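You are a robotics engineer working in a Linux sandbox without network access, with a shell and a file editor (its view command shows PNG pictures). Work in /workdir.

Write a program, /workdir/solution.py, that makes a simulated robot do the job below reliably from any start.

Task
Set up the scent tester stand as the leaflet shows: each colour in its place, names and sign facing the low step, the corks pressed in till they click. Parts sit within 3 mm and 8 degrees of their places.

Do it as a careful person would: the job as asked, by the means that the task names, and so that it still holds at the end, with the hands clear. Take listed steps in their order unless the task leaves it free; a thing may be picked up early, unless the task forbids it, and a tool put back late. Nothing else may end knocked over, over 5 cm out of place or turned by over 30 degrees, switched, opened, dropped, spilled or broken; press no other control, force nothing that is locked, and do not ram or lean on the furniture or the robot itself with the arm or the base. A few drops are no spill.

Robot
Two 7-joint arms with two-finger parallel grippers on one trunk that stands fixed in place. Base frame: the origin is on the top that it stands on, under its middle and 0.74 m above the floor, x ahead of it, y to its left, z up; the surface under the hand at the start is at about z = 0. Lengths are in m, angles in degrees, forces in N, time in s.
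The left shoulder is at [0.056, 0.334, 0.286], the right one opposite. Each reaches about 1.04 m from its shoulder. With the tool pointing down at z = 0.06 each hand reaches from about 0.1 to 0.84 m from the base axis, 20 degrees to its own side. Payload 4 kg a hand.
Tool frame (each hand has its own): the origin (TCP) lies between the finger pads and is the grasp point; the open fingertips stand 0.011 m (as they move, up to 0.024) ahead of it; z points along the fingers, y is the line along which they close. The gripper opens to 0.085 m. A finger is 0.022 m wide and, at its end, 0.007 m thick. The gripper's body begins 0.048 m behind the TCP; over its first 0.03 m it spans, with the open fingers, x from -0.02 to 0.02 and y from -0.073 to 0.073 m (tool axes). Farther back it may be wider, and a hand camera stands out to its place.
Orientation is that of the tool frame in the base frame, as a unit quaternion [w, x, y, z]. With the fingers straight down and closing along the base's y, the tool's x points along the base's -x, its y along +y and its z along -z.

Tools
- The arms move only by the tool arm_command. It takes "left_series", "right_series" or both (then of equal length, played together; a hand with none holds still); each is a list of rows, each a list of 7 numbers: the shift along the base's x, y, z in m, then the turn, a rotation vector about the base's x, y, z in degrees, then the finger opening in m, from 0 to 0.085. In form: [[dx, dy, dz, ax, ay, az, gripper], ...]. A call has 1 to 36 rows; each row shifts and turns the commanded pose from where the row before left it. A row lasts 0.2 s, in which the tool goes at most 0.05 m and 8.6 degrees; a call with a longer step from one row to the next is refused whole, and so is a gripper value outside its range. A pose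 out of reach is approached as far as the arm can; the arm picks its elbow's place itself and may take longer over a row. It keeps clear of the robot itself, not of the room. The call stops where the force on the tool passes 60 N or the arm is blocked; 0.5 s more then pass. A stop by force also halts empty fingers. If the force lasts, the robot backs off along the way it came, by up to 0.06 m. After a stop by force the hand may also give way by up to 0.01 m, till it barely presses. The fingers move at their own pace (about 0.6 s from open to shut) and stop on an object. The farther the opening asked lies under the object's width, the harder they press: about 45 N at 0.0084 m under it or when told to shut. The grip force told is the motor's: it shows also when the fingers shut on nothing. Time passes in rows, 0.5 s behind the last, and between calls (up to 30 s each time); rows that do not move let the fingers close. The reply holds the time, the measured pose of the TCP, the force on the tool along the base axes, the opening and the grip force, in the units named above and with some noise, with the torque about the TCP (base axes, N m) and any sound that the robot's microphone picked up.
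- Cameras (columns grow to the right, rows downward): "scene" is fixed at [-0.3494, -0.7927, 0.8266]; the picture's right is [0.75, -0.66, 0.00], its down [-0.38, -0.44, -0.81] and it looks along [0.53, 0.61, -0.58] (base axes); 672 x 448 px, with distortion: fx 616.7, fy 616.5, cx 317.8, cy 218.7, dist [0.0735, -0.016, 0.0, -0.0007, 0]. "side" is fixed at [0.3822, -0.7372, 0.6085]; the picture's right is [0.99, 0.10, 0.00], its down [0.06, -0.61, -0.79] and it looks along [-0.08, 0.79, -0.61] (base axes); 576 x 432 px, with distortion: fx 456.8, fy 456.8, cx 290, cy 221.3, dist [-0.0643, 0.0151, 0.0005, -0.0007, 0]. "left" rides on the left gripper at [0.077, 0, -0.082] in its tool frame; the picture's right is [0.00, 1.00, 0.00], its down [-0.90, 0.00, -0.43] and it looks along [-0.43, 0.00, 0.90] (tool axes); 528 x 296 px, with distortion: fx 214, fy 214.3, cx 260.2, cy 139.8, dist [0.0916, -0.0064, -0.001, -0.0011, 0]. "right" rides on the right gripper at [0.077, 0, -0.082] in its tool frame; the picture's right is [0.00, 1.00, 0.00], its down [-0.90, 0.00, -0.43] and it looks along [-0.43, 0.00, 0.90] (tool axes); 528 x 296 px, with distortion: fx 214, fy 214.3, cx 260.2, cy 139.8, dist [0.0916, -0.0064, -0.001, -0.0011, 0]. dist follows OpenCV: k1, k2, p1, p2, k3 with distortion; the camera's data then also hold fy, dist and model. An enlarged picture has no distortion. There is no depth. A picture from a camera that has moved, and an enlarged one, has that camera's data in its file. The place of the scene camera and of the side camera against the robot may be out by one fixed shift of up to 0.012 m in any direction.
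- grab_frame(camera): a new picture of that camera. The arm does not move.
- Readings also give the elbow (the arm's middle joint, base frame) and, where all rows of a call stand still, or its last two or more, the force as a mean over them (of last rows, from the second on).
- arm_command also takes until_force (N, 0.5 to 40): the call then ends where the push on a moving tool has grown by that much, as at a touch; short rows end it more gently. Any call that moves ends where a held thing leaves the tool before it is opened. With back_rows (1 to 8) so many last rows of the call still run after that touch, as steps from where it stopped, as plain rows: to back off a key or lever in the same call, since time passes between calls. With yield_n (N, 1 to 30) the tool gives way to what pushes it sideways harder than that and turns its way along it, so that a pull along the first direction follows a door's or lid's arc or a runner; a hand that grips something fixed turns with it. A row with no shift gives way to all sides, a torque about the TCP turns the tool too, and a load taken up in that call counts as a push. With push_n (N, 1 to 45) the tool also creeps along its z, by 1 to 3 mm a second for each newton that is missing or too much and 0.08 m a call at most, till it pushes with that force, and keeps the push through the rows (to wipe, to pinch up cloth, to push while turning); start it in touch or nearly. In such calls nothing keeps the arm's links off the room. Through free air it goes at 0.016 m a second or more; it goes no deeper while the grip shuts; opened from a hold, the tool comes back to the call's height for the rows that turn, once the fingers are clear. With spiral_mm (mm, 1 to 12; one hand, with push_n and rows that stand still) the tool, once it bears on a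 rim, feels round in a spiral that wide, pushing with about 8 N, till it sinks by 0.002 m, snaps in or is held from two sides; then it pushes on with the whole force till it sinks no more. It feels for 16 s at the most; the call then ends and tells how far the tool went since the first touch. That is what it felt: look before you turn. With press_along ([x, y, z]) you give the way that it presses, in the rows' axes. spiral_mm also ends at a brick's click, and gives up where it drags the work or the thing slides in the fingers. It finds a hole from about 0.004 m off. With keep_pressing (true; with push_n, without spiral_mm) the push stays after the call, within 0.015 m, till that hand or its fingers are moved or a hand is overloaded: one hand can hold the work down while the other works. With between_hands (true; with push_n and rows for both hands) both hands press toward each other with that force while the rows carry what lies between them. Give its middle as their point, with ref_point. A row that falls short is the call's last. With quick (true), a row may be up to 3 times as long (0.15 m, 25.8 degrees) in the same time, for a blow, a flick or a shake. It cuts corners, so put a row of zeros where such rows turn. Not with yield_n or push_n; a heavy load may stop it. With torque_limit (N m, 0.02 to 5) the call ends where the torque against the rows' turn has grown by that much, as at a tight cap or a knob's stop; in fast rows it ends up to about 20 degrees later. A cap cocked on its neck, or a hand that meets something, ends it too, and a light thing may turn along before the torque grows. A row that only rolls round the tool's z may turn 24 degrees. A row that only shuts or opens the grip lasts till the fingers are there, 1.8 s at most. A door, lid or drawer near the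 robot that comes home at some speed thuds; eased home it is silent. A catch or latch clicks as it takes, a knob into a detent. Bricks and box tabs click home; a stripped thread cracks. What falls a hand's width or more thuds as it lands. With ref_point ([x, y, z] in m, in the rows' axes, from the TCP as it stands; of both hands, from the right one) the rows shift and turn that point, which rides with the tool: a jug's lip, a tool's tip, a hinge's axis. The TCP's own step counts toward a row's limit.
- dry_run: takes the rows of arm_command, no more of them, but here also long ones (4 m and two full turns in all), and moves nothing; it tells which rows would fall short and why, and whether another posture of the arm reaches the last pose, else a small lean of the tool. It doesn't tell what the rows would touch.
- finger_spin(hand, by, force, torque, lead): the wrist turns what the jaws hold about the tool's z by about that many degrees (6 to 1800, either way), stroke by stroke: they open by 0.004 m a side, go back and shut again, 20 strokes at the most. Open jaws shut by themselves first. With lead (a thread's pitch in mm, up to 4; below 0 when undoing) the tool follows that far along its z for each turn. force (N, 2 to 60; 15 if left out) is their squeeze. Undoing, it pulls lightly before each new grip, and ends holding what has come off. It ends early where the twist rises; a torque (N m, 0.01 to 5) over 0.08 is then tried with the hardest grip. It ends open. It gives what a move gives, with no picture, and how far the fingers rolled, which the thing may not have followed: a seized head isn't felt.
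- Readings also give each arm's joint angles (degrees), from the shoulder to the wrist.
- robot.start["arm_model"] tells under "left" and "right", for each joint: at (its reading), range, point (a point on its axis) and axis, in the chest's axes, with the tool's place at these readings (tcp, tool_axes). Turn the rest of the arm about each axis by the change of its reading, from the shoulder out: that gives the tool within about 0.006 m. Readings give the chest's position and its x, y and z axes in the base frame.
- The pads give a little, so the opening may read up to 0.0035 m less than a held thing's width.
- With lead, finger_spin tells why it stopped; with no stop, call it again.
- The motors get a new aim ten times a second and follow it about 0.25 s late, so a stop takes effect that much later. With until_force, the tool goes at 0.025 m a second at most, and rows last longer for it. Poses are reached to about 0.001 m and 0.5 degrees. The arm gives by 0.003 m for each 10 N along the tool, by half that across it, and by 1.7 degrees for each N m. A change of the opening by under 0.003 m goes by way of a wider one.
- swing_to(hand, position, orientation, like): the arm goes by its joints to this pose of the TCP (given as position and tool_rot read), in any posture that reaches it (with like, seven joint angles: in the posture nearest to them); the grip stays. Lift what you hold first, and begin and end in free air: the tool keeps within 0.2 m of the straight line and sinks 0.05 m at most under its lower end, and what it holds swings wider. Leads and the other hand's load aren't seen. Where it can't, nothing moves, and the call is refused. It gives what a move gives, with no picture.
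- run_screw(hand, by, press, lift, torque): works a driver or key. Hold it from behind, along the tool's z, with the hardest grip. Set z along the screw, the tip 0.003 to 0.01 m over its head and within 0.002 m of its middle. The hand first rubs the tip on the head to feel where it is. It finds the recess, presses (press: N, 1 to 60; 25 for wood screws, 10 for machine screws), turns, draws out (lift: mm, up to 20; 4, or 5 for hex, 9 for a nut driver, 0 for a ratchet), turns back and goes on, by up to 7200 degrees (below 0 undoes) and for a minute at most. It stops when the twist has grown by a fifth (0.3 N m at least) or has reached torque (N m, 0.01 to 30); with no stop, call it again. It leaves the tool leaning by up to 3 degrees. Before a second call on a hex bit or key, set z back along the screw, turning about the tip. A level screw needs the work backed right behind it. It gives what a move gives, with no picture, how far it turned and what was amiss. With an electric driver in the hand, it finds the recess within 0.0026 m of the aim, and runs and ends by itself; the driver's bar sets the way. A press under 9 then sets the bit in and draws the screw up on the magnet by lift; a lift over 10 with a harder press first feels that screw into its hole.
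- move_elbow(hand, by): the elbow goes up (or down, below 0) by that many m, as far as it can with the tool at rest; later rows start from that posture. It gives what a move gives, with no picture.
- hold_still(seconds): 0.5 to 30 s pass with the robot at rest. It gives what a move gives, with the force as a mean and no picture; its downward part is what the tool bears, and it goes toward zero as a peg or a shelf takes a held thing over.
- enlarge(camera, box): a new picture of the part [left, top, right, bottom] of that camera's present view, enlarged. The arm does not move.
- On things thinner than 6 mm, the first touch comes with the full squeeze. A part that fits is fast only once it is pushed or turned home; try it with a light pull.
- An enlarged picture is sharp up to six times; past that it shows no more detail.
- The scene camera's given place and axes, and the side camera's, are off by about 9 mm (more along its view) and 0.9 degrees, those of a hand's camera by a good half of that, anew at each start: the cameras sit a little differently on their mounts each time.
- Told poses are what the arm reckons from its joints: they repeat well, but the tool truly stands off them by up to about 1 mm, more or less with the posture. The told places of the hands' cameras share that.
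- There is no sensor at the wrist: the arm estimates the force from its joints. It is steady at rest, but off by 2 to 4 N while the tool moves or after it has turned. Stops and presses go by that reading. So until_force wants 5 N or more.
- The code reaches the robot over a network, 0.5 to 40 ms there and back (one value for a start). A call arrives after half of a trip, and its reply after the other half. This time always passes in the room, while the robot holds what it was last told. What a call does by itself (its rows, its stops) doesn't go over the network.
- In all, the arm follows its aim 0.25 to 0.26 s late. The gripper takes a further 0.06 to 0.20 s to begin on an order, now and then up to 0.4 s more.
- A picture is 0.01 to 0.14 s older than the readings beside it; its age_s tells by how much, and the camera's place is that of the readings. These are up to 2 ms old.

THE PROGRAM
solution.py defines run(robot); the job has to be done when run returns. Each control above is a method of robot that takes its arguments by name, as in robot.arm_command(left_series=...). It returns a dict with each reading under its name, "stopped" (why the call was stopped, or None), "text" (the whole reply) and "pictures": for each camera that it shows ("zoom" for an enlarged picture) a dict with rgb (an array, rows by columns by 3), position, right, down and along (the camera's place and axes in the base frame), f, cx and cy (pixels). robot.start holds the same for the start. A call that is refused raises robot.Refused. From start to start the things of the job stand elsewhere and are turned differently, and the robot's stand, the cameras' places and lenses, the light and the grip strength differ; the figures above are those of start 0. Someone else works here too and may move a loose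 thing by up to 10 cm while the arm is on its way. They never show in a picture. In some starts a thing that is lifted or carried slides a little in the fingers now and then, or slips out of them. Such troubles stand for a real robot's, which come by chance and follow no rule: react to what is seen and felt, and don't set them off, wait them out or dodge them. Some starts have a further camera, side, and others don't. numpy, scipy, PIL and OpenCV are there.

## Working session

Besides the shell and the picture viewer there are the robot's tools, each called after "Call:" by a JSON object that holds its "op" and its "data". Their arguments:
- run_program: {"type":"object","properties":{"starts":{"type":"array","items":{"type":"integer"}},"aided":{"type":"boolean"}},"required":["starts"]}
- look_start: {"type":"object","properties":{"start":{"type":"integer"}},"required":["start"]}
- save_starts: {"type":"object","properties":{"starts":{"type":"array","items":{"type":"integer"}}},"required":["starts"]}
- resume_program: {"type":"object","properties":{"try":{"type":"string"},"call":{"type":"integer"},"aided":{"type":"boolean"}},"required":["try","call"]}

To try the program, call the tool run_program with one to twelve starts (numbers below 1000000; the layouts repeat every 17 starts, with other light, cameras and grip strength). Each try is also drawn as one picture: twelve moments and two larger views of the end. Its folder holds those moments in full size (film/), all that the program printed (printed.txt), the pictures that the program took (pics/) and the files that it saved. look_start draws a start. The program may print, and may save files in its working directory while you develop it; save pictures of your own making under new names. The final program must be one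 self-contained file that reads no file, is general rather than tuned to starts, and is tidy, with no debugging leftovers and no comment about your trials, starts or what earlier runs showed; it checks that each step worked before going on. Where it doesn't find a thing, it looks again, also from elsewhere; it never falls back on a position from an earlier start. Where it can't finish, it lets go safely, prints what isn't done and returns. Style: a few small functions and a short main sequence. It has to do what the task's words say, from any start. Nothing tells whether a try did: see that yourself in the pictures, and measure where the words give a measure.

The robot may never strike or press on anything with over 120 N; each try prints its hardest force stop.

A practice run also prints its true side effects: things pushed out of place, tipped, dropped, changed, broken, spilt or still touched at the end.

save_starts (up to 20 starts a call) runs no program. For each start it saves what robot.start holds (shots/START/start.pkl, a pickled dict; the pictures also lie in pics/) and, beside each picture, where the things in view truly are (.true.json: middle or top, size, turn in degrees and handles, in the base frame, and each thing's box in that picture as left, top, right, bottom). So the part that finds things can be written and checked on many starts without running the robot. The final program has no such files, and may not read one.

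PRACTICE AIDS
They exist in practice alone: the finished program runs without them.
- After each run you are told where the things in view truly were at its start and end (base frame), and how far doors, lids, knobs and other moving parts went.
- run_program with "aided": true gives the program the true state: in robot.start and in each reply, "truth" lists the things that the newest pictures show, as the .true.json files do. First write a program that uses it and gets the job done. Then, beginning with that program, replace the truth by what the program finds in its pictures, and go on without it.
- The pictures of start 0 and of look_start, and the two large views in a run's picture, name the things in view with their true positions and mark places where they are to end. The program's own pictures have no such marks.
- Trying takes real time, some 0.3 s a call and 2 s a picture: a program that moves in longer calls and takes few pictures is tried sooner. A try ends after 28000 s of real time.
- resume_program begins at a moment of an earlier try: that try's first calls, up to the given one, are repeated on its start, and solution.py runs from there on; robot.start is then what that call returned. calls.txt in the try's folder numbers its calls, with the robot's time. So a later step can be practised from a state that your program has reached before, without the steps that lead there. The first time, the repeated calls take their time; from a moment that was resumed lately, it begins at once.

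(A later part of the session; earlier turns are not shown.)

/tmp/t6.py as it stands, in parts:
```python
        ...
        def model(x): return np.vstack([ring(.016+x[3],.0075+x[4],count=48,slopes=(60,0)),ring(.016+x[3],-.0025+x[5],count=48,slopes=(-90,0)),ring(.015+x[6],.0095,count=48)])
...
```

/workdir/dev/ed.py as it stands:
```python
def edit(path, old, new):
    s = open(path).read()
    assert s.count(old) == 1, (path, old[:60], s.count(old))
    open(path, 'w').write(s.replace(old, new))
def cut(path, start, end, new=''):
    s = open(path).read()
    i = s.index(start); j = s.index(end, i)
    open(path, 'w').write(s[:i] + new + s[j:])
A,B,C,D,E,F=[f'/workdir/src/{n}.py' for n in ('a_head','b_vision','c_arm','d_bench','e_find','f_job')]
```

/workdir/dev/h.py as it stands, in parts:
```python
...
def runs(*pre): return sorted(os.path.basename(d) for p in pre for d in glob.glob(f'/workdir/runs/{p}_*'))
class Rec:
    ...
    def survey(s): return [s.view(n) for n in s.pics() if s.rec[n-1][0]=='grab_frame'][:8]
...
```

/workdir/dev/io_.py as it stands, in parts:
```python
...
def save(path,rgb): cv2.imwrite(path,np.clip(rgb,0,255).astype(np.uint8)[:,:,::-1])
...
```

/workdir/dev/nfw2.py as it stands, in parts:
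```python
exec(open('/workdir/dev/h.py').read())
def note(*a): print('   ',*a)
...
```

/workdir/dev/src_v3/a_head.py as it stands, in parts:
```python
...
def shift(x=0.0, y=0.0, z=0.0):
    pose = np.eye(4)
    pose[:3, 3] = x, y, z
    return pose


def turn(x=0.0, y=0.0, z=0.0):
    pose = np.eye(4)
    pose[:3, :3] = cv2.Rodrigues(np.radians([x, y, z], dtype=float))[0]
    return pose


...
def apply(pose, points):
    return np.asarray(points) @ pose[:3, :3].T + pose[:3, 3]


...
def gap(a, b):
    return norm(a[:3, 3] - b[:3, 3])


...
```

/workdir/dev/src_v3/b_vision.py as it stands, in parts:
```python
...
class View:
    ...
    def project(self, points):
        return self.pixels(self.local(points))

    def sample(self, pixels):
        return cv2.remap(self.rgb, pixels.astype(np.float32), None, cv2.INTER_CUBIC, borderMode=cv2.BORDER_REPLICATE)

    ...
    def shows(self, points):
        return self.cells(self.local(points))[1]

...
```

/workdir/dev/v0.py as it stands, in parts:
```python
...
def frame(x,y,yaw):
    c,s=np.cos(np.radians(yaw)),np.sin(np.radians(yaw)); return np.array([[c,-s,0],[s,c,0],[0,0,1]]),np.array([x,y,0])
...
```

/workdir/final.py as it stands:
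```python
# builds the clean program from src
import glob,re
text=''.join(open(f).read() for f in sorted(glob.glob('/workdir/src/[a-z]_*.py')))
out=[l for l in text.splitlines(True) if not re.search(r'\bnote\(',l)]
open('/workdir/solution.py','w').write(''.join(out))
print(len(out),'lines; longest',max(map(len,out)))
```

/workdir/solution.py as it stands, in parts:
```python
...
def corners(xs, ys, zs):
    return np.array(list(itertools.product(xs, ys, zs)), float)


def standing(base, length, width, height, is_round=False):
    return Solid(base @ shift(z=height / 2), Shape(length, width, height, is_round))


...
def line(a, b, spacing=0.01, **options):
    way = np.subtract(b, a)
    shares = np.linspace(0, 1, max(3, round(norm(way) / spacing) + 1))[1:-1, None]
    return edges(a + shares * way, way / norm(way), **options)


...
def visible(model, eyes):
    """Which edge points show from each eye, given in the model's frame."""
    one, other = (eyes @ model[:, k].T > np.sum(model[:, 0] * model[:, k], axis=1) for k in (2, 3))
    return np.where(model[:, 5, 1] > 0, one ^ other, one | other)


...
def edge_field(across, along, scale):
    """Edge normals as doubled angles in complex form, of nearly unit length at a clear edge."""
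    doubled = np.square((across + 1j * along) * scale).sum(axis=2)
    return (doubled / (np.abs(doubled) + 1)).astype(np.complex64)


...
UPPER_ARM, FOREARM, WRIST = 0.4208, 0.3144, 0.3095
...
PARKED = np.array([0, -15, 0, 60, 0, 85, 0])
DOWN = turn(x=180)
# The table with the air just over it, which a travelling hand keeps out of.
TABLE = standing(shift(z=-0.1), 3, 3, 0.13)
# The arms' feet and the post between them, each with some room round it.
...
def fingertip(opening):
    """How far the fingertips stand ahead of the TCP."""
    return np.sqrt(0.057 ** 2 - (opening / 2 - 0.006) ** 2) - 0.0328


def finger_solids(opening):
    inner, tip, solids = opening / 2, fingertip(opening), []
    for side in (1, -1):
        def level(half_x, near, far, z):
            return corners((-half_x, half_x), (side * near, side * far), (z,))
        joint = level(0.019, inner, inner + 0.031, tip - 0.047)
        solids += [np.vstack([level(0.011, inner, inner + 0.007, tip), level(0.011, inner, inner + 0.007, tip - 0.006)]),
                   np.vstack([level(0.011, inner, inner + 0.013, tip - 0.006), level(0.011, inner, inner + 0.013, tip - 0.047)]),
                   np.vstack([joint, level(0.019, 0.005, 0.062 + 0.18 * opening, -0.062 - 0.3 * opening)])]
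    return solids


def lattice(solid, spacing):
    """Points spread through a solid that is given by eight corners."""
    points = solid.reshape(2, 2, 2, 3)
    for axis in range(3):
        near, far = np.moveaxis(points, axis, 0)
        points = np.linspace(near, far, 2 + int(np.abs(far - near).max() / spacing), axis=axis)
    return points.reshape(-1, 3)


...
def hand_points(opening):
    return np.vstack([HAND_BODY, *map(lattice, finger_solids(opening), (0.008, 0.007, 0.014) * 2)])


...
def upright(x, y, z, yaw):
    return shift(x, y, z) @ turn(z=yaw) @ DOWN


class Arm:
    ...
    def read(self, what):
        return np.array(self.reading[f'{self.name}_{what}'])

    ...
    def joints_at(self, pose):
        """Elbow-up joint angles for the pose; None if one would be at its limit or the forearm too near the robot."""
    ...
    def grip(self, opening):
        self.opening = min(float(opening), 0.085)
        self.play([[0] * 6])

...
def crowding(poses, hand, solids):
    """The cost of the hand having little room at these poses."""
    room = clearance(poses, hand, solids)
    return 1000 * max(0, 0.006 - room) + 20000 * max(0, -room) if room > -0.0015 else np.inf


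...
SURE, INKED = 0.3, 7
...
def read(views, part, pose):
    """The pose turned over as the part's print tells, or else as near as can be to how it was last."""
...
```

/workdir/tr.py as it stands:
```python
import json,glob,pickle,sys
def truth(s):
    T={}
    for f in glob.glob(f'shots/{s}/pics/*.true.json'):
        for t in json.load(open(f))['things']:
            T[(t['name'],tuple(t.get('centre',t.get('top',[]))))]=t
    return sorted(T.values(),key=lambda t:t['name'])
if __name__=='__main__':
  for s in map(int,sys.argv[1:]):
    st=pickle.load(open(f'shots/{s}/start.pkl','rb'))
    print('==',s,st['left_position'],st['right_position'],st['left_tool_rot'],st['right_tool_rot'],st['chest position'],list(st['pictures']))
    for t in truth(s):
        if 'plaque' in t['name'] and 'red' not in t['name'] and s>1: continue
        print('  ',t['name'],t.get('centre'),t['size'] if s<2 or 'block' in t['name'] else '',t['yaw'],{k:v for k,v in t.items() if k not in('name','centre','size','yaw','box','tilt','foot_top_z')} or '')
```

```bash
cd /workdir; cat ev.sh; ./ev.sh 023_start28 023_start29 023_start36 023_start40 | cut -c1-220; cat runs/023_*/printed.txt
```

```text
#!/bin/sh
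# the unusual events of runs
for d in "$@"; do echo "--- $d"; cat runs/$d/printed.txt; awk '/==/{h=$3" "$4; if(odd)print "      ."; odd=0} /MOVED|TROUBLE|spiral \[|press|travel|REFUSED|heard|STOP|Error|!!|rough|DROP|fixture/{odd=1} odd&&!/==/{print h": "$0}' runs/$d/log.txt | sed "s/; the commanded pose.*measured one//; s/stopped \(in row [0-9]* \)*([a-z]* hand): //; s/scent tester/jar/; s/name plaque/plq/; s/  */ /g" | cut -c1-${W:-190}; done
--- 023_start28
plaque green: 127 #127 arm_com r {'push_n': 10, 'spiral_mm': 2.5, 'press_along': [0, 0, -1]} t=254.2 p=[0.4059, -0.052, 0.0818] F=[-1.1, 3.0, -0.3] w=0.0047 g=36.2 STOP it sank and bears aga
plaque green: 127 spiral [-0.4 -1. -0.3] []
plaque green: 132 refit block [-0.27 0.12 0.06] 0.96
plaque green: 134 confirm [ 0.75 -0.33 -0. -0.54 -0. 0.09] 0.78 | T [-0.2 0.9 -0. ] tilt 1/0 yaw 0/-1.0
 .
plaque purple: 200 #200 arm_com r {'push_n': 10, 'spiral_mm': 2.5, 'press_along': [0, 0, -1]} t=370.1 p=[0.4496, -0.1366, 0.0531] F=[-1.3, 1.2, 2.4] w=0.0047 g=35.3 STOP it sank and bears ag
plaque purple: 200 spiral [-2.8 -1.2 1. ] []
plaque purple: 205 refit block [ 0.11 0.03 -0.03] 0.79
plaque purple: 207 confirm [ 0.74 -0.2 -0. 0.3 0. 0.53] 0.82 | T [ 0.2 1.4 -0. ] tilt 0/0 yaw 0/0.0
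 .
cork red: 372 rough [ 111.88 -253.83 9.5 0. -0. -135.95] 325 0.74 
cork red: 382 close [ 111.31 -253.99 9.5 0. 0. -131.25] 284 0.71 next [(256, 1), (211, 180), (166, 174)]
cork red: 382 settled [ 111.31 -253.99 9.5 -0. -0. 147.18] 
cork red: 382 plan left 11.4 grip [ 4.61 0. 24.74 176.69 -0. -34.35] w 0.032 tilt 22 goal seat
cork red: 390 confirm [-0.38 0.34 0. -0. 0. -0. ] 0.69 
cork red: 398 refit block [ 0.77 -0.13 -0.24] 0.78
cork red: 400 in hand [-0.21 0.24 -0.24 -0. -0.22 -0. ] 0.57 
cork red: 402 stop 0.3 ['snap']
cork red: 406 refit block [-0.17 -0.1 -0.03] 0.81
cork red: 408 confirm [ 0.06 0.47 0. -0. -0. 0. ] 0.66 
 .
sign None: 533 MOVED tester sign [0.423, 0.237, 0.051] -81.0 3 -> [0.42, 0.237, 0.051] -81.0 0
sign None: 538 refit block [0.85 0.09 0.2 ] 0.78
sign None: 540 stop 1.0 []
sign None: 544 refit block [-0.17 0.12 -0.11] 0.82
sign None: 557 close [ 376.72 22.98 81.14 -172.83 0.87 0.01] 719 0.62 next [(509, 6), (484, 6), (463, 1), (375, 7), (374, 7)]
sign None: 557 inks [34.5, 1.9, 9.6, 1.6]
sign None: 557 settled [376.72 22.98 81.14 7.17 0. -0.58] | T [-0.3 1. 0.1] tilt 7/7 yaw -1/-1.0
sign None: 557 plan right 1.3 grip [ -0. -0. 34.09 0. 180. 0. ] w 0.005 tilt 7 goal seat
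sign None: 561 refit block [ 0.14 -0.01 0.08] 0.84
sign None: 563 confirm [ 0.32 -0.23 -0. -0.31 -0. 0.06] 0.7 | T [0.1 0.7 0.1] tilt 7/7 yaw 0/-1.0
sign None: 571 refit block [ 0.1 -0.14 -0.07] 0.8
sign None: 573 stop 0.6 []
sign None: 577 refit block [-0.05 -0.02 0.07] 0.84
sign None: 590 close [376.74 27.32 81.1 -0. 0. 179.63] 852 0.66 next [(759, 0), (474, 9), (423, 0), (352, 0), (211, 24)]
sign None: 590 inks [34.9, 1.6, 14.2, 1.8]
sign None: 590 settled [376.74 27.32 81.1 -0. -0. -0.37] | T [-0.3 0.3 0.1] tilt 0/0 yaw 0/-1.0
 .
--- 023_start29
jar green: 259 MOVED green jar [0.632, -0.295, 0.079] 72.0 0 -> [0.329, -0.3, 0.134] 78.0 12
jar green: 263 refit block [-1.16 -0.83 -0.04] 0.9
jar green: 265 in hand [-1.54 0.24 1.22 -0. -0.33 -0. ] 0.64 | T [-0.2 0.3 -0.6] tilt 0/0
jar green: 267 stop -0.7 []
jar green: 271 refit block [-0.18 -0.02 -0.02] 0.88
jar green: 273 confirm [ 1.18 0.3 0. 0. -0. 0. ] 0.75 | T [-0.6 0.4 -0. ] tilt 0/0
 .
cork green: 399 TROUBLE the fingers are empty ([0.414, 0.066, 0.077], -163.0, 0)
cork green: 418 rough [ 124.04 -199.48 9.5 0. -0. -164.17] 358 0.76 
cork green: 431 close [ 124.03 -199.6 9.5 -0. 0. 147.25] 283 0.7 next [(258, 0), (115, 180), (105, 171)]
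cork green: 431 settled [ 124.03 -199.6 9.5 -0. -0. -46.92] 
cork green: 431 plan left 7.2 grip [ 0. 0. 22.32 180. 0. 0. ] w 0.032 tilt 0 goal seat
cork green: 439 confirm [ 1.1 -1.32 0. -0. -0. -0. ] 0.65 
cork green: 447 refit block [-0.09 0.16 0.03] 0.93
cork green: 449 in hand [-0.03 -0.06 -1.13 -0. 0.36 0. ] 0.54 
cork green: 451 stop 0.4 ['snap']
cork green: 455 refit block [-0.02 -0.55 -0.07] 0.88
cork green: 457 confirm [ 0.15 -0.44 0. 0. -0. -0. ] 0.71 
 .
--- 023_start36
plaque blue: 91 MOVED tester sign [0.376, 0.362, 0.051] -83.0 1 -> [0.379, 0.362, 0.051] -83.0 4
plaque blue: 96 refit block [-0.82 0.06 0.31] 0.95
plaque blue: 98 stop 0.6 []
plaque blue: 102 refit block [-0.05 -0.01 -0.02] 0.96
plaque blue: 104 confirm [-0.5 -0.29 -0.01 0.24 -0. 0.14] 0.69 | T [-0.2 -0.4 -0. ] tilt 0/0 yaw 5/5.0
 .
plaque green: 125 #125 arm_com r {'push_n': 10, 'spiral_mm': 2.5, 'press_along': [0, 0, -1]} t=232.5 p=[0.3045, 0.1305, 0.0862] F=[0.6, 0.7, 2.0] w=0.0048 g=30.2 STOP it sank and bears again
plaque green: 125 spiral [-2.3 1. 2.3] []
plaque green: 130 refit block [0.22 0.39 0.04] 0.98
plaque green: 132 confirm [ 0.6 -0.19 0. 0.66 -0. 0.25] 0.77 | T [0.1 0.3 0. ] tilt 1/0 yaw 5/5.0
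 .
plaque black: 172 #172 arm_com r {'push_n': 10, 'spiral_mm': 2.5, 'press_along': [0, 0, -1]} t=313.1 p=[0.1962, 0.0365, 0.057] F=[-2.5, 0.6, 2.0] w=0.0048 g=30.0 STOP it sank and bears again
plaque black: 172 spiral [-3.4 -0.3 -1.1] []
plaque black: 177 refit block [-1.9 -0.21 -0.49] 0.91
plaque black: 179 confirm [ 0.67 0.08 0. 0.47 -0. 0.3 ] 0.66 | T [0.6 0.2 0. ] tilt 0/0 yaw 4/4.0
 .
jar green: 263 MOVED green jar [-0.027, -0.126, 0.019] 54.0 0 -> [-0.043, -0.192, 0.019] 52.0 0
jar green: 264 MOVED green jar [-0.043, -0.192, 0.019] 52.0 0 -> [-0.05, -0.222, 0.019] 53.0 0
jar green: 265 confirm [-16.9 -4.03 0. 0. 0. 0. ] -0.26 | T [ 5.1 92. 0. ] tilt 0/0
jar green: 287 rough [ -50.12 -221.61 19. -0. 0. 17. ] 534 0.74 | T [-0.1 0.4 0. ] tilt 0/0
jar green: 306 close [ -48.99 -221.98 19. 0. -0. 11.52] 357 0.49 next [(342, 0), (279, 180), (254, 179)]
jar green: 306 settled [ -48.99 -221.98 19. 0. 0. -159.6 ] | T [1. 0. 0.] tilt 0/0
jar green: 306 plan left 2.1 grip [ 0. 0. 19.7 180. 0. 0. ] w 0.038 tilt 0 goal seat
jar green: 316 confirm [ 1.83 -0.6 0. 0. -0. -0. ] 0.79 | T [-0.9 -0.1 0. ] tilt 0/0
jar green: 320 travel margin -0.0065 [np.float64(0.0198), np.float64(0.028)] 4
jar green: 322 MOVED green jar [-0.05, -0.223, 0.169] 53.0 0 -> [-0.061, -0.127, 0.118] 34.0 18
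jar green: 327 refit block [-0.67 -0.08 0.26] 0.88
jar green: 329 in hand [ 0.01 0.36 0.87 0. -0.27 -0. ] 0.57 | T [-0.5 -0.5 -0.9] tilt 0/0
jar green: 331 stop -0.5 []
jar green: 335 refit block [ 0.15 0.39 -0.01] 0.84
jar green: 337 confirm [ 0.15 -0.27 0. -0. 0. 0. ] 0.76 | T [ 0.3 0.1 -0. ] tilt 0/0
 .
cork red: 418 travel margin 0.004 [np.float64(-0.0043), np.float64(0.028)] 2
cork red: 422 refit block [-0.41 -0.76 0.1 ] 0.7
cork red: 424 in hand [ 0.01 0.13 0.84 0. -0.28 0. ] 0.41 | T [ 0.4 -0.6 -0. ] tilt 0/0
cork red: 426 stop -0.3 ['snap']
cork red: 430 refit block [ 0.22 0.27 -0.18] 0.81
cork red: 432 confirm [ 0.35 0.12 0. -0. 0. -0. ] 0.7 | T [-0. 0.3 -0.5] tilt 0/0
 .
cork green: 464 #464 arm_com r t=813.5 p=[0.4998, -0.1231, 0.0779] F=[0.5, 0.2, 0.6] w=0.0 g=25.4 STOP the held thing left the tool 
cork green: 464 TROUBLE the fingers are empty ([0.174, 0.16, 0.077], -92.0, 0)
cork green: 480 rough [ 500.56 -122.56 9.5 -0. 0. 62.02] 417 0.78 
cork green: 495 close [ 500.75 -122.3 9.5 0. -0. 46.44] 317 0.58 next [(288, 0), (93, 180), (82, 180)]
cork green: 495 settled [ 500.75 -122.3 9.5 -0. 0. -179.46] 
cork green: 495 plan right 2.2 grip [ 0. 0. 25.82 180. 0. 0. ] w 0.032 tilt 0 goal seat
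cork green: 500 confirm [-0.03 -0.05 -0. 0. -0. 0. ] 0.73 
cork green: 509 refit block [-0.38 0.03 -0.02] 0.83
cork green: 511 in hand [ 0.12 0.12 2.8 0. -0.13 0. ] 0.51 
cork green: 513 stop 0.3 ['snap']
cork green: 517 refit block [-0.06 -0.06 0.01] 0.84
cork green: 519 confirm [-0.3 -0.04 0. -0. -0. 0. ] 0.7 
 .
cork black: 574 press 0.3 ['snap']
 .
cork purple: 589 #589 swing_t l t=1067.9 p=[0.3303, -0.115, 0.1262] F=[3.1, 3.0, 0.5] w=0.0 g=26.7 STOP the held thing left the tool 
cork purple: 589 TROUBLE the fingers are empty ([0.174, 0.16, 0.077], -92.0, 0)
cork purple: 607 rough [ 206.06 -262.11 9.5 0. -0. -111.65] 294 0.68 
cork purple: 620 close [ 205.86 -262.43 9.5 -0. 0. -89.77] 370 0.68 next [(334, 0), (166, 171), (97, 180)]
cork purple: 620 settled [ 205.86 -262.43 9.5 0. 0. -153.64] 
cork purple: 620 plan left 4.0 grip [ 0. 0. 25.82 180. 0. 0. ] w 0.032 tilt 0 goal seat
cork purple: 628 confirm [ 1.05 -0.84 0. 0. 0. -0. ] 0.77 
cork purple: 636 refit block [-0.46 -0.43 -0.1 ] 0.87
cork purple: 638 in hand [ 0.63 0.25 -0.61 -0. 0. -0. ] 0.59 
cork purple: 640 stop 0.7 ['snap']
cork purple: 644 refit block [0.2 0.22 0.14] 0.85
cork purple: 646 confirm [-0.7 0.15 0. -0. -0. 0. ] 0.65 
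 .
sign None: 656 MOVED tester sign [0.379, 0.362, 0.051] -82.0 5 -> [0.376, 0.362, 0.051] -83.0 0
sign None: 662 refit block [ 0.12 -0.2 -0.12] 0.78
sign None: 664 stop 0.6 []
sign None: 668 refit block [ 0.23 -0.14 -0.07] 0.76
sign None: 681 close [ 263.27 203.51 81.53 0. -0. -175.85] 763 0.6 next [(762, 0), (762, 180), (692, 180), (529, 3), (283, 26)]
sign None: 681 inks [26.5, 2.1, 2.1, 6.4]
sign None: 681 settled [263.27 203.51 81.53 -0. -0. 4.15] | T [ 0.3 -0.5 0.5] tilt 0/0 yaw 4/4.0
 .
--- 023_start40
plaque blue: 85 MOVED tester sign [0.304, 0.302, 0.051] -82.0 0 -> [0.307, 0.302, 0.051] -82.0 3
plaque blue: 91 refit block [0.41 0.31 0.08] 0.87
plaque blue: 93 stop -0.5 []
plaque blue: 97 refit block [-0.16 0.01 0.03] 0.98
plaque blue: 99 confirm [ 0.83 -0.27 0. -2.14 -0.01 0.07] 0.63 | T [-0.1 -1.3 0. ] tilt 2/0 yaw -91/-91.0
 .
jar yellow: 299 MOVED yellow jar [0.153, -0.33, 0.019] -90.0 0 -> [0.244, -0.297, 0.019] -88.0 0
jar yellow: 301 confirm [ 8.09 18.36 0. 0. 0. 0. ] -0.26 | T [-81.9 -14.6 0. ] tilt 0/0
jar yellow: 321 rough [ 244.21 -297.35 19. 0. -0. -16.54] 581 0.81 | T [ 0.2 -0.4 0. ] tilt 0/0
jar yellow: 334 close [ 244.35 -297.02 19. 0. 0. 112.53] 591 0.82 next [(531, 0), (388, 180), (359, 180)]
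jar yellow: 334 settled [ 244.35 -297.02 19. 0. 0. -92.89] | T [ 0.3 -0. -0. ] tilt 0/0
jar yellow: 334 plan left 2.2 grip [ 0. 0. 19.7 180. 0. 0. ] w 0.038 tilt 0 goal seat
jar yellow: 342 confirm [ 0.07 0.06 0. -0. 0. -0. ] 0.81 | T [ 0.4 -0.1 -0. ] tilt 0/0
jar yellow: 350 refit block [0.25 0.34 0.01] 0.87
jar yellow: 352 in hand [-0.48 0.26 1.18 -0. -0.36 -0. ] 0.66 | T [ 0.1 0.2 -1.1] tilt 1/0
jar yellow: 354 stop -0.5 []
jar yellow: 358 refit block [ 0.12 -0.17 0.17] 0.92
jar yellow: 360 confirm [-0.01 0.01 0. 0. -0. -0. ] 0.82 | T [-0.1 0.1 -0. ] tilt 0/0
 .
jar black: 361 travel margin -0.0066 [np.float64(0.028), np.float64(0.0144)] 4
jar black: 366 confirm [-1.98 -1.45 0. 0. 0. 0. ] 0.7 | T [0. 0.5 0. ] tilt 0/0
jar black: 370 travel margin -0.0041 [np.float64(-0.0002), np.float64(0.0199)] 3
jar black: 375 refit block [ 0.49 -0.34 -0.45] 0.69
jar black: 377 in hand [-0.6 0.31 1.37 -0. -0.49 -0. ] 0.54 | T [-0.7 -0.2 -0.7] tilt 1/0
jar black: 379 stop -0.6 []
jar black: 383 refit block [ 0.05 -0.04 -0.04] 0.75
jar black: 385 confirm [ 0.49 0.04 0. -0. -0. 0. ] 0.68 | T [ 0.2 -0.5 -0. ] tilt 0/0
 .
sign None: 560 MOVED tester sign [0.307, 0.302, 0.051] -82.0 4 -> [0.304, 0.302, 0.051] -82.0 0
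sign None: 565 refit block [-0.07 -0.46 -0.07] 0.87
sign None: 567 stop 0.1 []
sign None: 571 refit block [0.17 0.2 0.01] 0.82
sign None: 584 close [291.05 24.18 81.26 127.14 124.35 3.33] 779 0.68 next [(637, 173), (632, 3), (517, 177)]
sign None: 584 inks [25.4, 1.5, 5.7, 1.1]
sign None: 584 settled [291.05 24.18 81.26 2.39 -2.37 -91.25] | T [0.1 0.2 0.3] tilt 3/3 yaw -91/-91.0
sign None: 584 plan left 0.7 grip [ -0. -0. 34.09 0. 180. 0. ] w 0.005 tilt 3 goal seat
sign None: 588 refit block [0.58 0.22 0.03] 0.84
sign None: 590 confirm [-0.46 -0.11 -0. -0.06 0. -0.03] 0.79 | T [0.2 0.1 0.2] tilt 3/3 yaw -91/-91.0
sign None: 598 refit block [-0.32 -0.15 -0.1 ] 0.8
sign None: 600 stop 0.9 []
sign None: 604 refit block [ 0.32 0.28 -0.03] 0.81
sign None: 617 close [ 293.47 25.12 81.04 -125.63 128.9 -0. ] 877 0.69 next [(790, 0), (696, 173), (554, 180)]
sign None: 617 inks [27.3, 1.1, 1.3, 7.3]
sign None: 617 settled [293.47 25.12 81.04 -0. 0. -91.47] | T [-0.5 0.1 0. ] tilt 0/0 yaw -91/-91.0
 .
```

View /workdir/runs/023_start36/film.png

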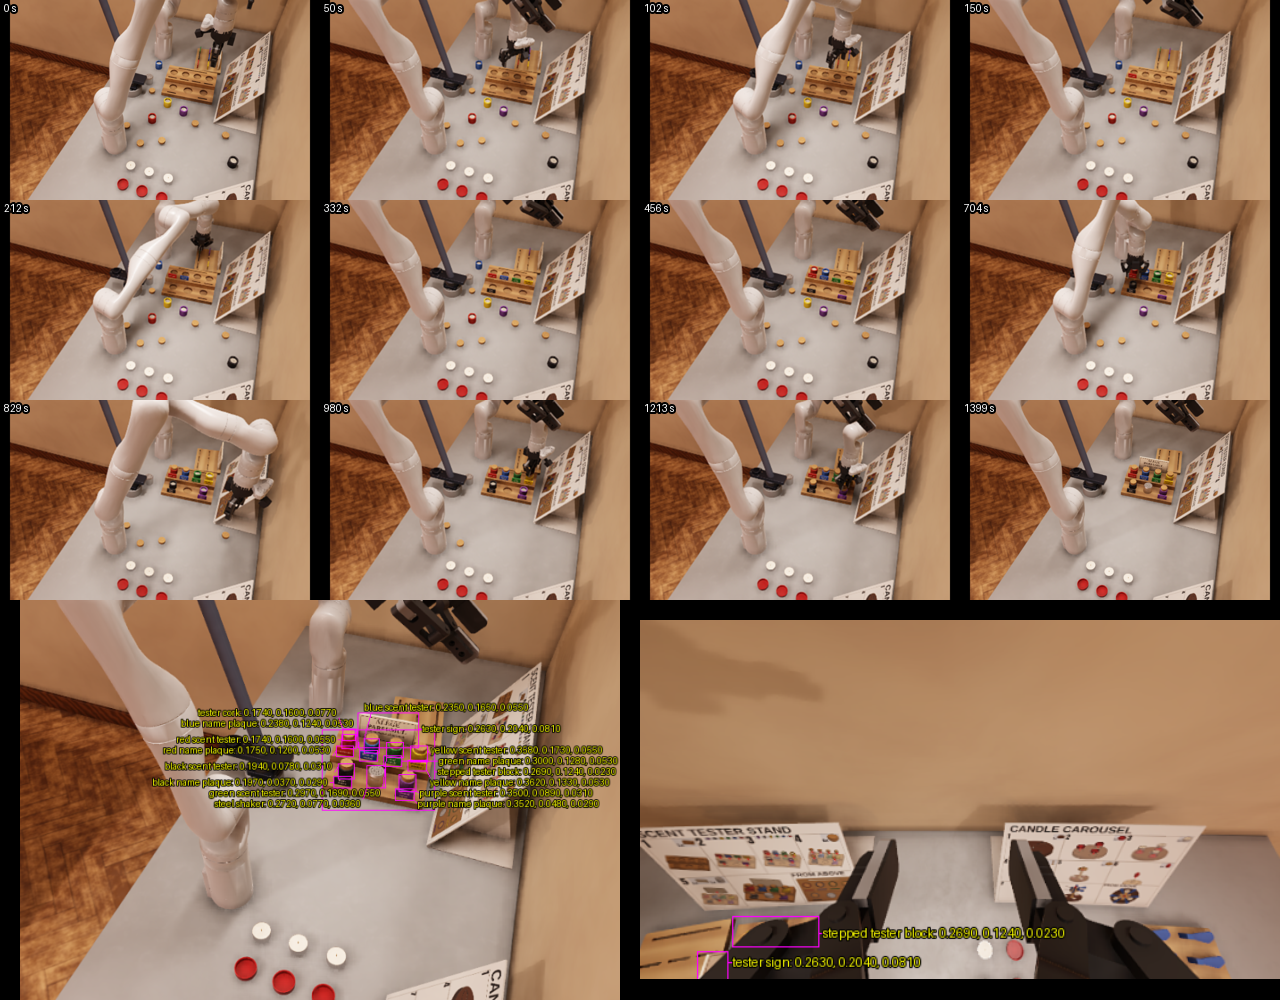

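```bash
cd /workdir && python3 final.py && awk 'length>120{print FILENAME": "FNR": "length}' solution.py; python3 -m pyflakes solution.py 2>&1 | head; python3 - <<'E'
import ast,re,collections
src=open('/workdir/solution.py').read(); t=ast.parse(src)
names=collections.Counter(re.findall(r'[A-Za-z_]\w*',src))
print('once:',[n.name for n in ast.walk(t) if isinstance(n,(ast.FunctionDef,ast.ClassDef)) and names[n.name]<2], [n.id for n in ast.walk(t) if isinstance(n,ast.Name) and isinstance(n.ctx,ast.Store) and names[n.id]<2])
fs=[(n.end_lineno-n.lineno+1,n.name) for n in ast.walk(t) if isinstance(n,ast.FunctionDef)]
print(len(fs),sorted(fs,reverse=True)[:14])
for f in ast.walk(t):
    if isinstance(f,ast.FunctionDef):
        st={n.id for n in ast.walk(f) if isinstance(n,ast.Name) and isinstance(n.ctx,ast.Store)}|{a.arg for a in f.args.args}
        ld={n.id for n in ast.walk(f) if isinstance(n,ast.Name) and isinstance(n.ctx,ast.Load)}
        if st-ld-{'_','self'}: print(f.name,st-ld)
E
ls; ls shots 2>/dev/null | wc -l
```

```text
1445 lines; longest 138
solution.py: 146: 124
solution.py: 348: 123
solution.py: 365: 121
solution.py: 454: 124
solution.py: 561: 121
solution.py: 562: 129
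solution.py: 607: 129
solution.py: 667: 123
solution.py: 949: 137
solution.py: 958: 129
solution.py: 1170: 125
solution.py: 1220: 133
python3.13: No module named pyflakes
once: ['run'] []
145 [(24, 'travel'), (22, 'survey'), (21, 'move_part'), (20, 'calibrate'), (19, 'tool_pose'), (19, 'routes'), (18, 'resting_places'), (18, 'put'), (18, 'install'), (18, 'find_edges'), (17, 'advance'), (16, 'match'), (16, 'joints_at'), (16, 'insert')]
__pycache__
build.sh
dev
ev.sh
ev2.sh
final.py
lg.sh
mont.py
pics
runs
shots
solution.py
src
start0
tr.py
17
```

```bash
cd /workdir && cat > /tmp/lf.py <<'E'
exec(open('/workdir/dev/h.py').read())
from PIL import Image
out=[];seen=set()
for run in runs('009','011','012'):
    n=int(run.split('start')[1])
    if n in seen: continue
    seen.add(n); R=Rec(run); F=R.leaflet@shift(z=0.002)@turn(x=-30)
    x,z=np.meshgrid(np.linspace(-0.09,0.2,290),np.linspace(0.135,0.0,135))
    P=apply(F,np.dstack([x,0*x,z]))
    v=max(R.survey(),key=lambda v:v.shows(P).mean()/gap(v.pose,F@shift(0.05,0,0.06))**0.5)
    im=v.sample(v.project(P)).clip(0,255).astype(np.uint8); cv2.putText(im,str(n),(2,14),0,0.5,(255,0,0),2); out.append(im)
while len(out)%4: out.append(out[0]*0)
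Image.fromarray(np.vstack([np.hstack(out[i:i+4]) for i in range(0,len(out),4)])).save('/tmp/leaflets.png'); print(sorted(seen))
E
python3 /tmp/lf.py
```

```text
[0, 1, 2, 3, 4, 5, 6, 7, 8, 9, 10, 11, 12, 13, 14, 15]
```

View /tmp/leaflets.png

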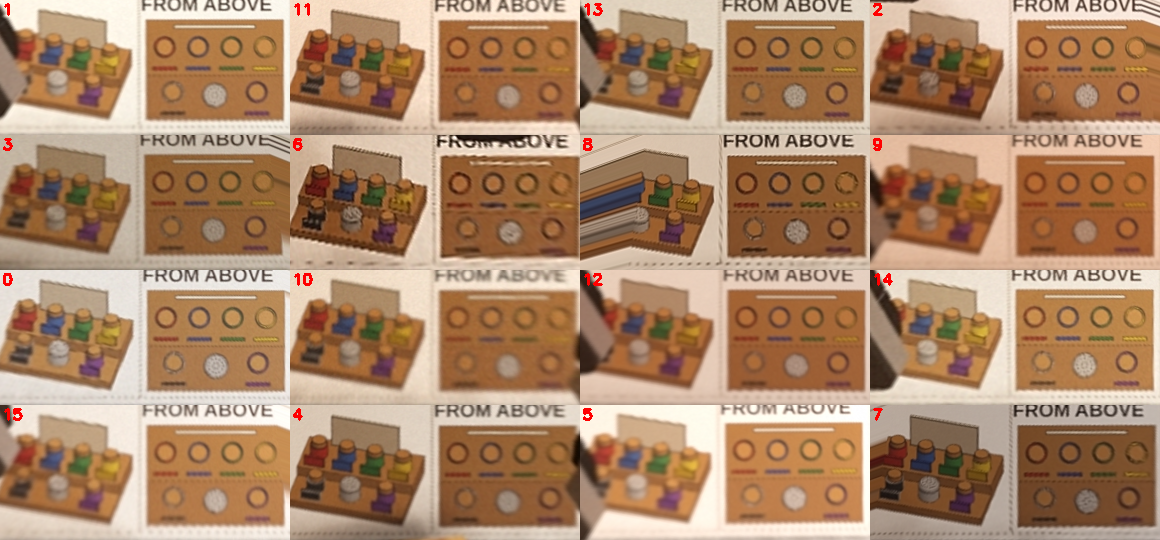

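```bash
cd /workdir && for n in 146 348 365 454 561 562 607 667 949 958 1170 1220; do sed -n "${n}p" solution.py; done
```

```text
        return np.vstack([line((a + b - along) * half, (a + b + along) * half, spacing / (1 + 1.5 * along[1]), faces=(a, b))
            self.maps[blur] = edge_field(cv2.Scharr(image, -1, 1, 0), cv2.Scharr(image, -1, 0, 1), np.hypot(blur, 1) / 120)
    out, along, inward = (np.einsum('nij,nj->ni', turns[which], model[:, k].astype(np.float32)[rows]) for k in (0, 1, 4))
    count = sum(view.shows(apply(frame, model[visible(model, (inv(frame) @ view.pose)[:3, 3]), 0])).sum() for view in views)
        solids += [np.vstack([level(0.011, inner, inner + 0.007, tip), level(0.011, inner, inner + 0.007, tip - 0.006)]),
                   np.vstack([level(0.011, inner, inner + 0.013, tip - 0.006), level(0.011, inner, inner + 0.013, tip - 0.047)]),
        self.parked_other = standing(shift(y=-0.66 * self.side) @ self.shoulder @ turn(y=PARKED[1]), 0.09, 0.09, UPPER_ARM, True)
                spots = [self.joints_at(upright(x, y * self.side, height + 0.02, 0)) for x, y in ((0.3, 0.1), (0.33, 0.3))]
            if 0.1 < x < 0.6 and abs(y) < 0.5 and rooms[-1] > rooms[0] + 0.004 and min(rooms) > np.clip(rooms[0], -0.003, 0.003) - 0.001:
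            if all(arm.joints_at(step) is not None for step in tools) and crowding(tools, hand_points(grip.opening), solids) < 4:
        alike = (norm(poses[:, :3, 3] - poses[0, :3, 3], axis=1) < 0.015) & (np.abs(poses[:, :3, 2] @ poses[0, :3, 2]) > 0.8)
            if rough.mean > SURE / 2 and rough.score > sightings[0].score / 2 and all(gap(rough.pose, old) > 0.015 for old in tried):
```

```bash
cd /workdir && cp -r src dev/src_v4 && python3 - <<'E'
exec(open('dev/ed.py').read())
edit(A,"""        return np.vstack([line((a + b - along) * half, (a + b + along) * half, spacing / (1 + 1.5 * along[1]), faces=(a, b))
""","""        return np.vstack([line((a + b - along) * half, (a + b + along) * half,
                               spacing / (1 + 1.5 * along[1]), faces=(a, b))
""")
edit(B,"""            self.maps[blur] = edge_field(cv2.Scharr(image, -1, 1, 0), cv2.Scharr(image, -1, 0, 1), np.hypot(blur, 1) / 120)
""","""            slopes = cv2.Scharr(image, -1, 1, 0), cv2.Scharr(image, -1, 0, 1)
            self.maps[blur] = edge_field(*slopes, np.hypot(blur, 1) / 120)
""")
edit(B,"""    out, along, inward = (np.einsum('nij,nj->ni', turns[which], model[:, k].astype(np.float32)[rows]) for k in (0, 1, 4))
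""","""    out, along, inward = (np.einsum('nij,nj->ni', turns[which], model[:, k].astype(np.float32)[rows])
                          for k in (0, 1, 4))
""")
edit(B,"""    count = sum(view.shows(apply(frame, model[visible(model, (inv(frame) @ view.pose)[:3, 3]), 0])).sum() for view in views)
""","""    count = sum(view.shows(apply(frame, model[visible(model, (inv(frame) @ view.pose)[:3, 3]), 0])).sum()
                for view in views)
""")
cut(C,"def finger_solids(opening):","def lattice(",'''def finger_solids(opening):
    """The tip, the pad and the linkage of each finger, each as eight corners in the tool's frame."""
    inner, tip, solids = opening / 2, fingertip(opening), []
    for side in (1, -1):
        solids += [corners((-0.011, 0.011), (side * inner, side * (inner + thick)), (tip - front, tip - back))
                   for thick, front, back in ((0.007, 0, 0.006), (0.013, 0.006, 0.047))]
        joint = corners((-0.019, 0.019), (side * inner, side * (inner + 0.031)), (tip - 0.047,))
        root = corners((-0.019, 0.019), (side * 0.005, side * (0.062 + 0.18 * opening)), (-0.062 - 0.3 * opening,))
        solids.append(np.vstack([joint, root]))
    return solids


''')
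edit(C,"""        self.parked_other = standing(shift(y=-0.66 * self.side) @ self.shoulder @ turn(y=PARKED[1]), 0.09, 0.09, UPPER_ARM, True)
""","""        other_shoulder = shift(y=-0.66 * self.side) @ self.shoulder
        self.parked_other = standing(other_shoulder @ turn(y=PARKED[1]), 0.09, 0.09, UPPER_ARM, True)
""")
edit(C,"""                spots = [self.joints_at(upright(x, y * self.side, height + 0.02, 0)) for x, y in ((0.3, 0.1), (0.33, 0.3))]
""","""                spots = [self.joints_at(upright(x, y * self.side, height + 0.02, 0)) for x, y in WAYPOINTS]
""")
edit(C,"DOWN = turn(x=180)\n","DOWN = turn(x=180)\nWAYPOINTS = (0.3, 0.1), (0.33, 0.3)\n")
edit(D,"""            if 0.1 < x < 0.6 and abs(y) < 0.5 and rooms[-1] > rooms[0] + 0.004 and min(rooms) > np.clip(rooms[0], -0.003, 0.003) - 0.001:
""","""            is_free = min(rooms) > np.clip(rooms[0], -0.003, 0.003) - 0.001
            if is_free and rooms[-1] > rooms[0] + 0.004 and 0.1 < x < 0.6 and abs(y) < 0.5:
""")
edit(D,"""            if all(arm.joints_at(step) is not None for step in tools) and crowding(tools, hand_points(grip.opening), solids) < 4:
""","""            reaches = all(arm.joints_at(step) is not None for step in tools)
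            if reaches and crowding(tools, hand_points(grip.opening), solids) < 4:
""")
edit(E,"""        alike = (norm(poses[:, :3, 3] - poses[0, :3, 3], axis=1) < 0.015) & (np.abs(poses[:, :3, 2] @ poses[0, :3, 2]) > 0.8)
""","""        near = norm(poses[:, :3, 3] - poses[0, :3, 3], axis=1) < 0.015
        alike = near & (np.abs(poses[:, :3, 2] @ poses[0, :3, 2]) > 0.8)
""")
edit(E,"""            if rough.mean > SURE / 2 and rough.score > sightings[0].score / 2 and all(gap(rough.pose, old) > 0.015 for old in tried):
""","""            is_new = all(gap(rough.pose, old) > 0.015 for old in tried)
            if is_new and rough.mean > SURE / 2 and rough.score > sightings[0].score / 2:
""")
E
python3 - <<'E'
import glob,numpy as np
def load(d):
    g={'__name__':'m'}
    import sys,types; m=types.ModuleType('m'); sys.modules['m']=m; g=m.__dict__
    exec(''.join(open(f).read() for f in sorted(glob.glob(d+'/[a-z]_*.py'))),g); return dict(g)
a,b=load('/workdir/dev/src_v4'),load('/workdir/src')
for o in (0.004,0.012,0.049,0.085):
    p,q=a['hand_points'](o),b['hand_points'](o)
    from scipy.spatial.distance import cdist
    print(len(p),len(q),cdist(p,q).min(0).max(),cdist(p,q).min(1).max())
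E
python3 final.py; awk 'length>120' solution.py; grep -n -i -E "note|debug|trial|truth|open\(" solution.py
```

```text
1484 1484 0.0 0.0
1532 1532 0.0 0.0
1532 1532 0.0 0.0
1572 1572 0.0 0.0
1455 lines; longest 121
859:        """Notes a new pose of the block or the rack, and of all that stands on it. Returns the change."""
1066:    """Finds the block, the leaflet, the rack and the parts. Parts that do not show are noted as lost."""
1128:    """Looks whether the part is about where it should be, a round one within reach (mm), and notes its pose."""
```

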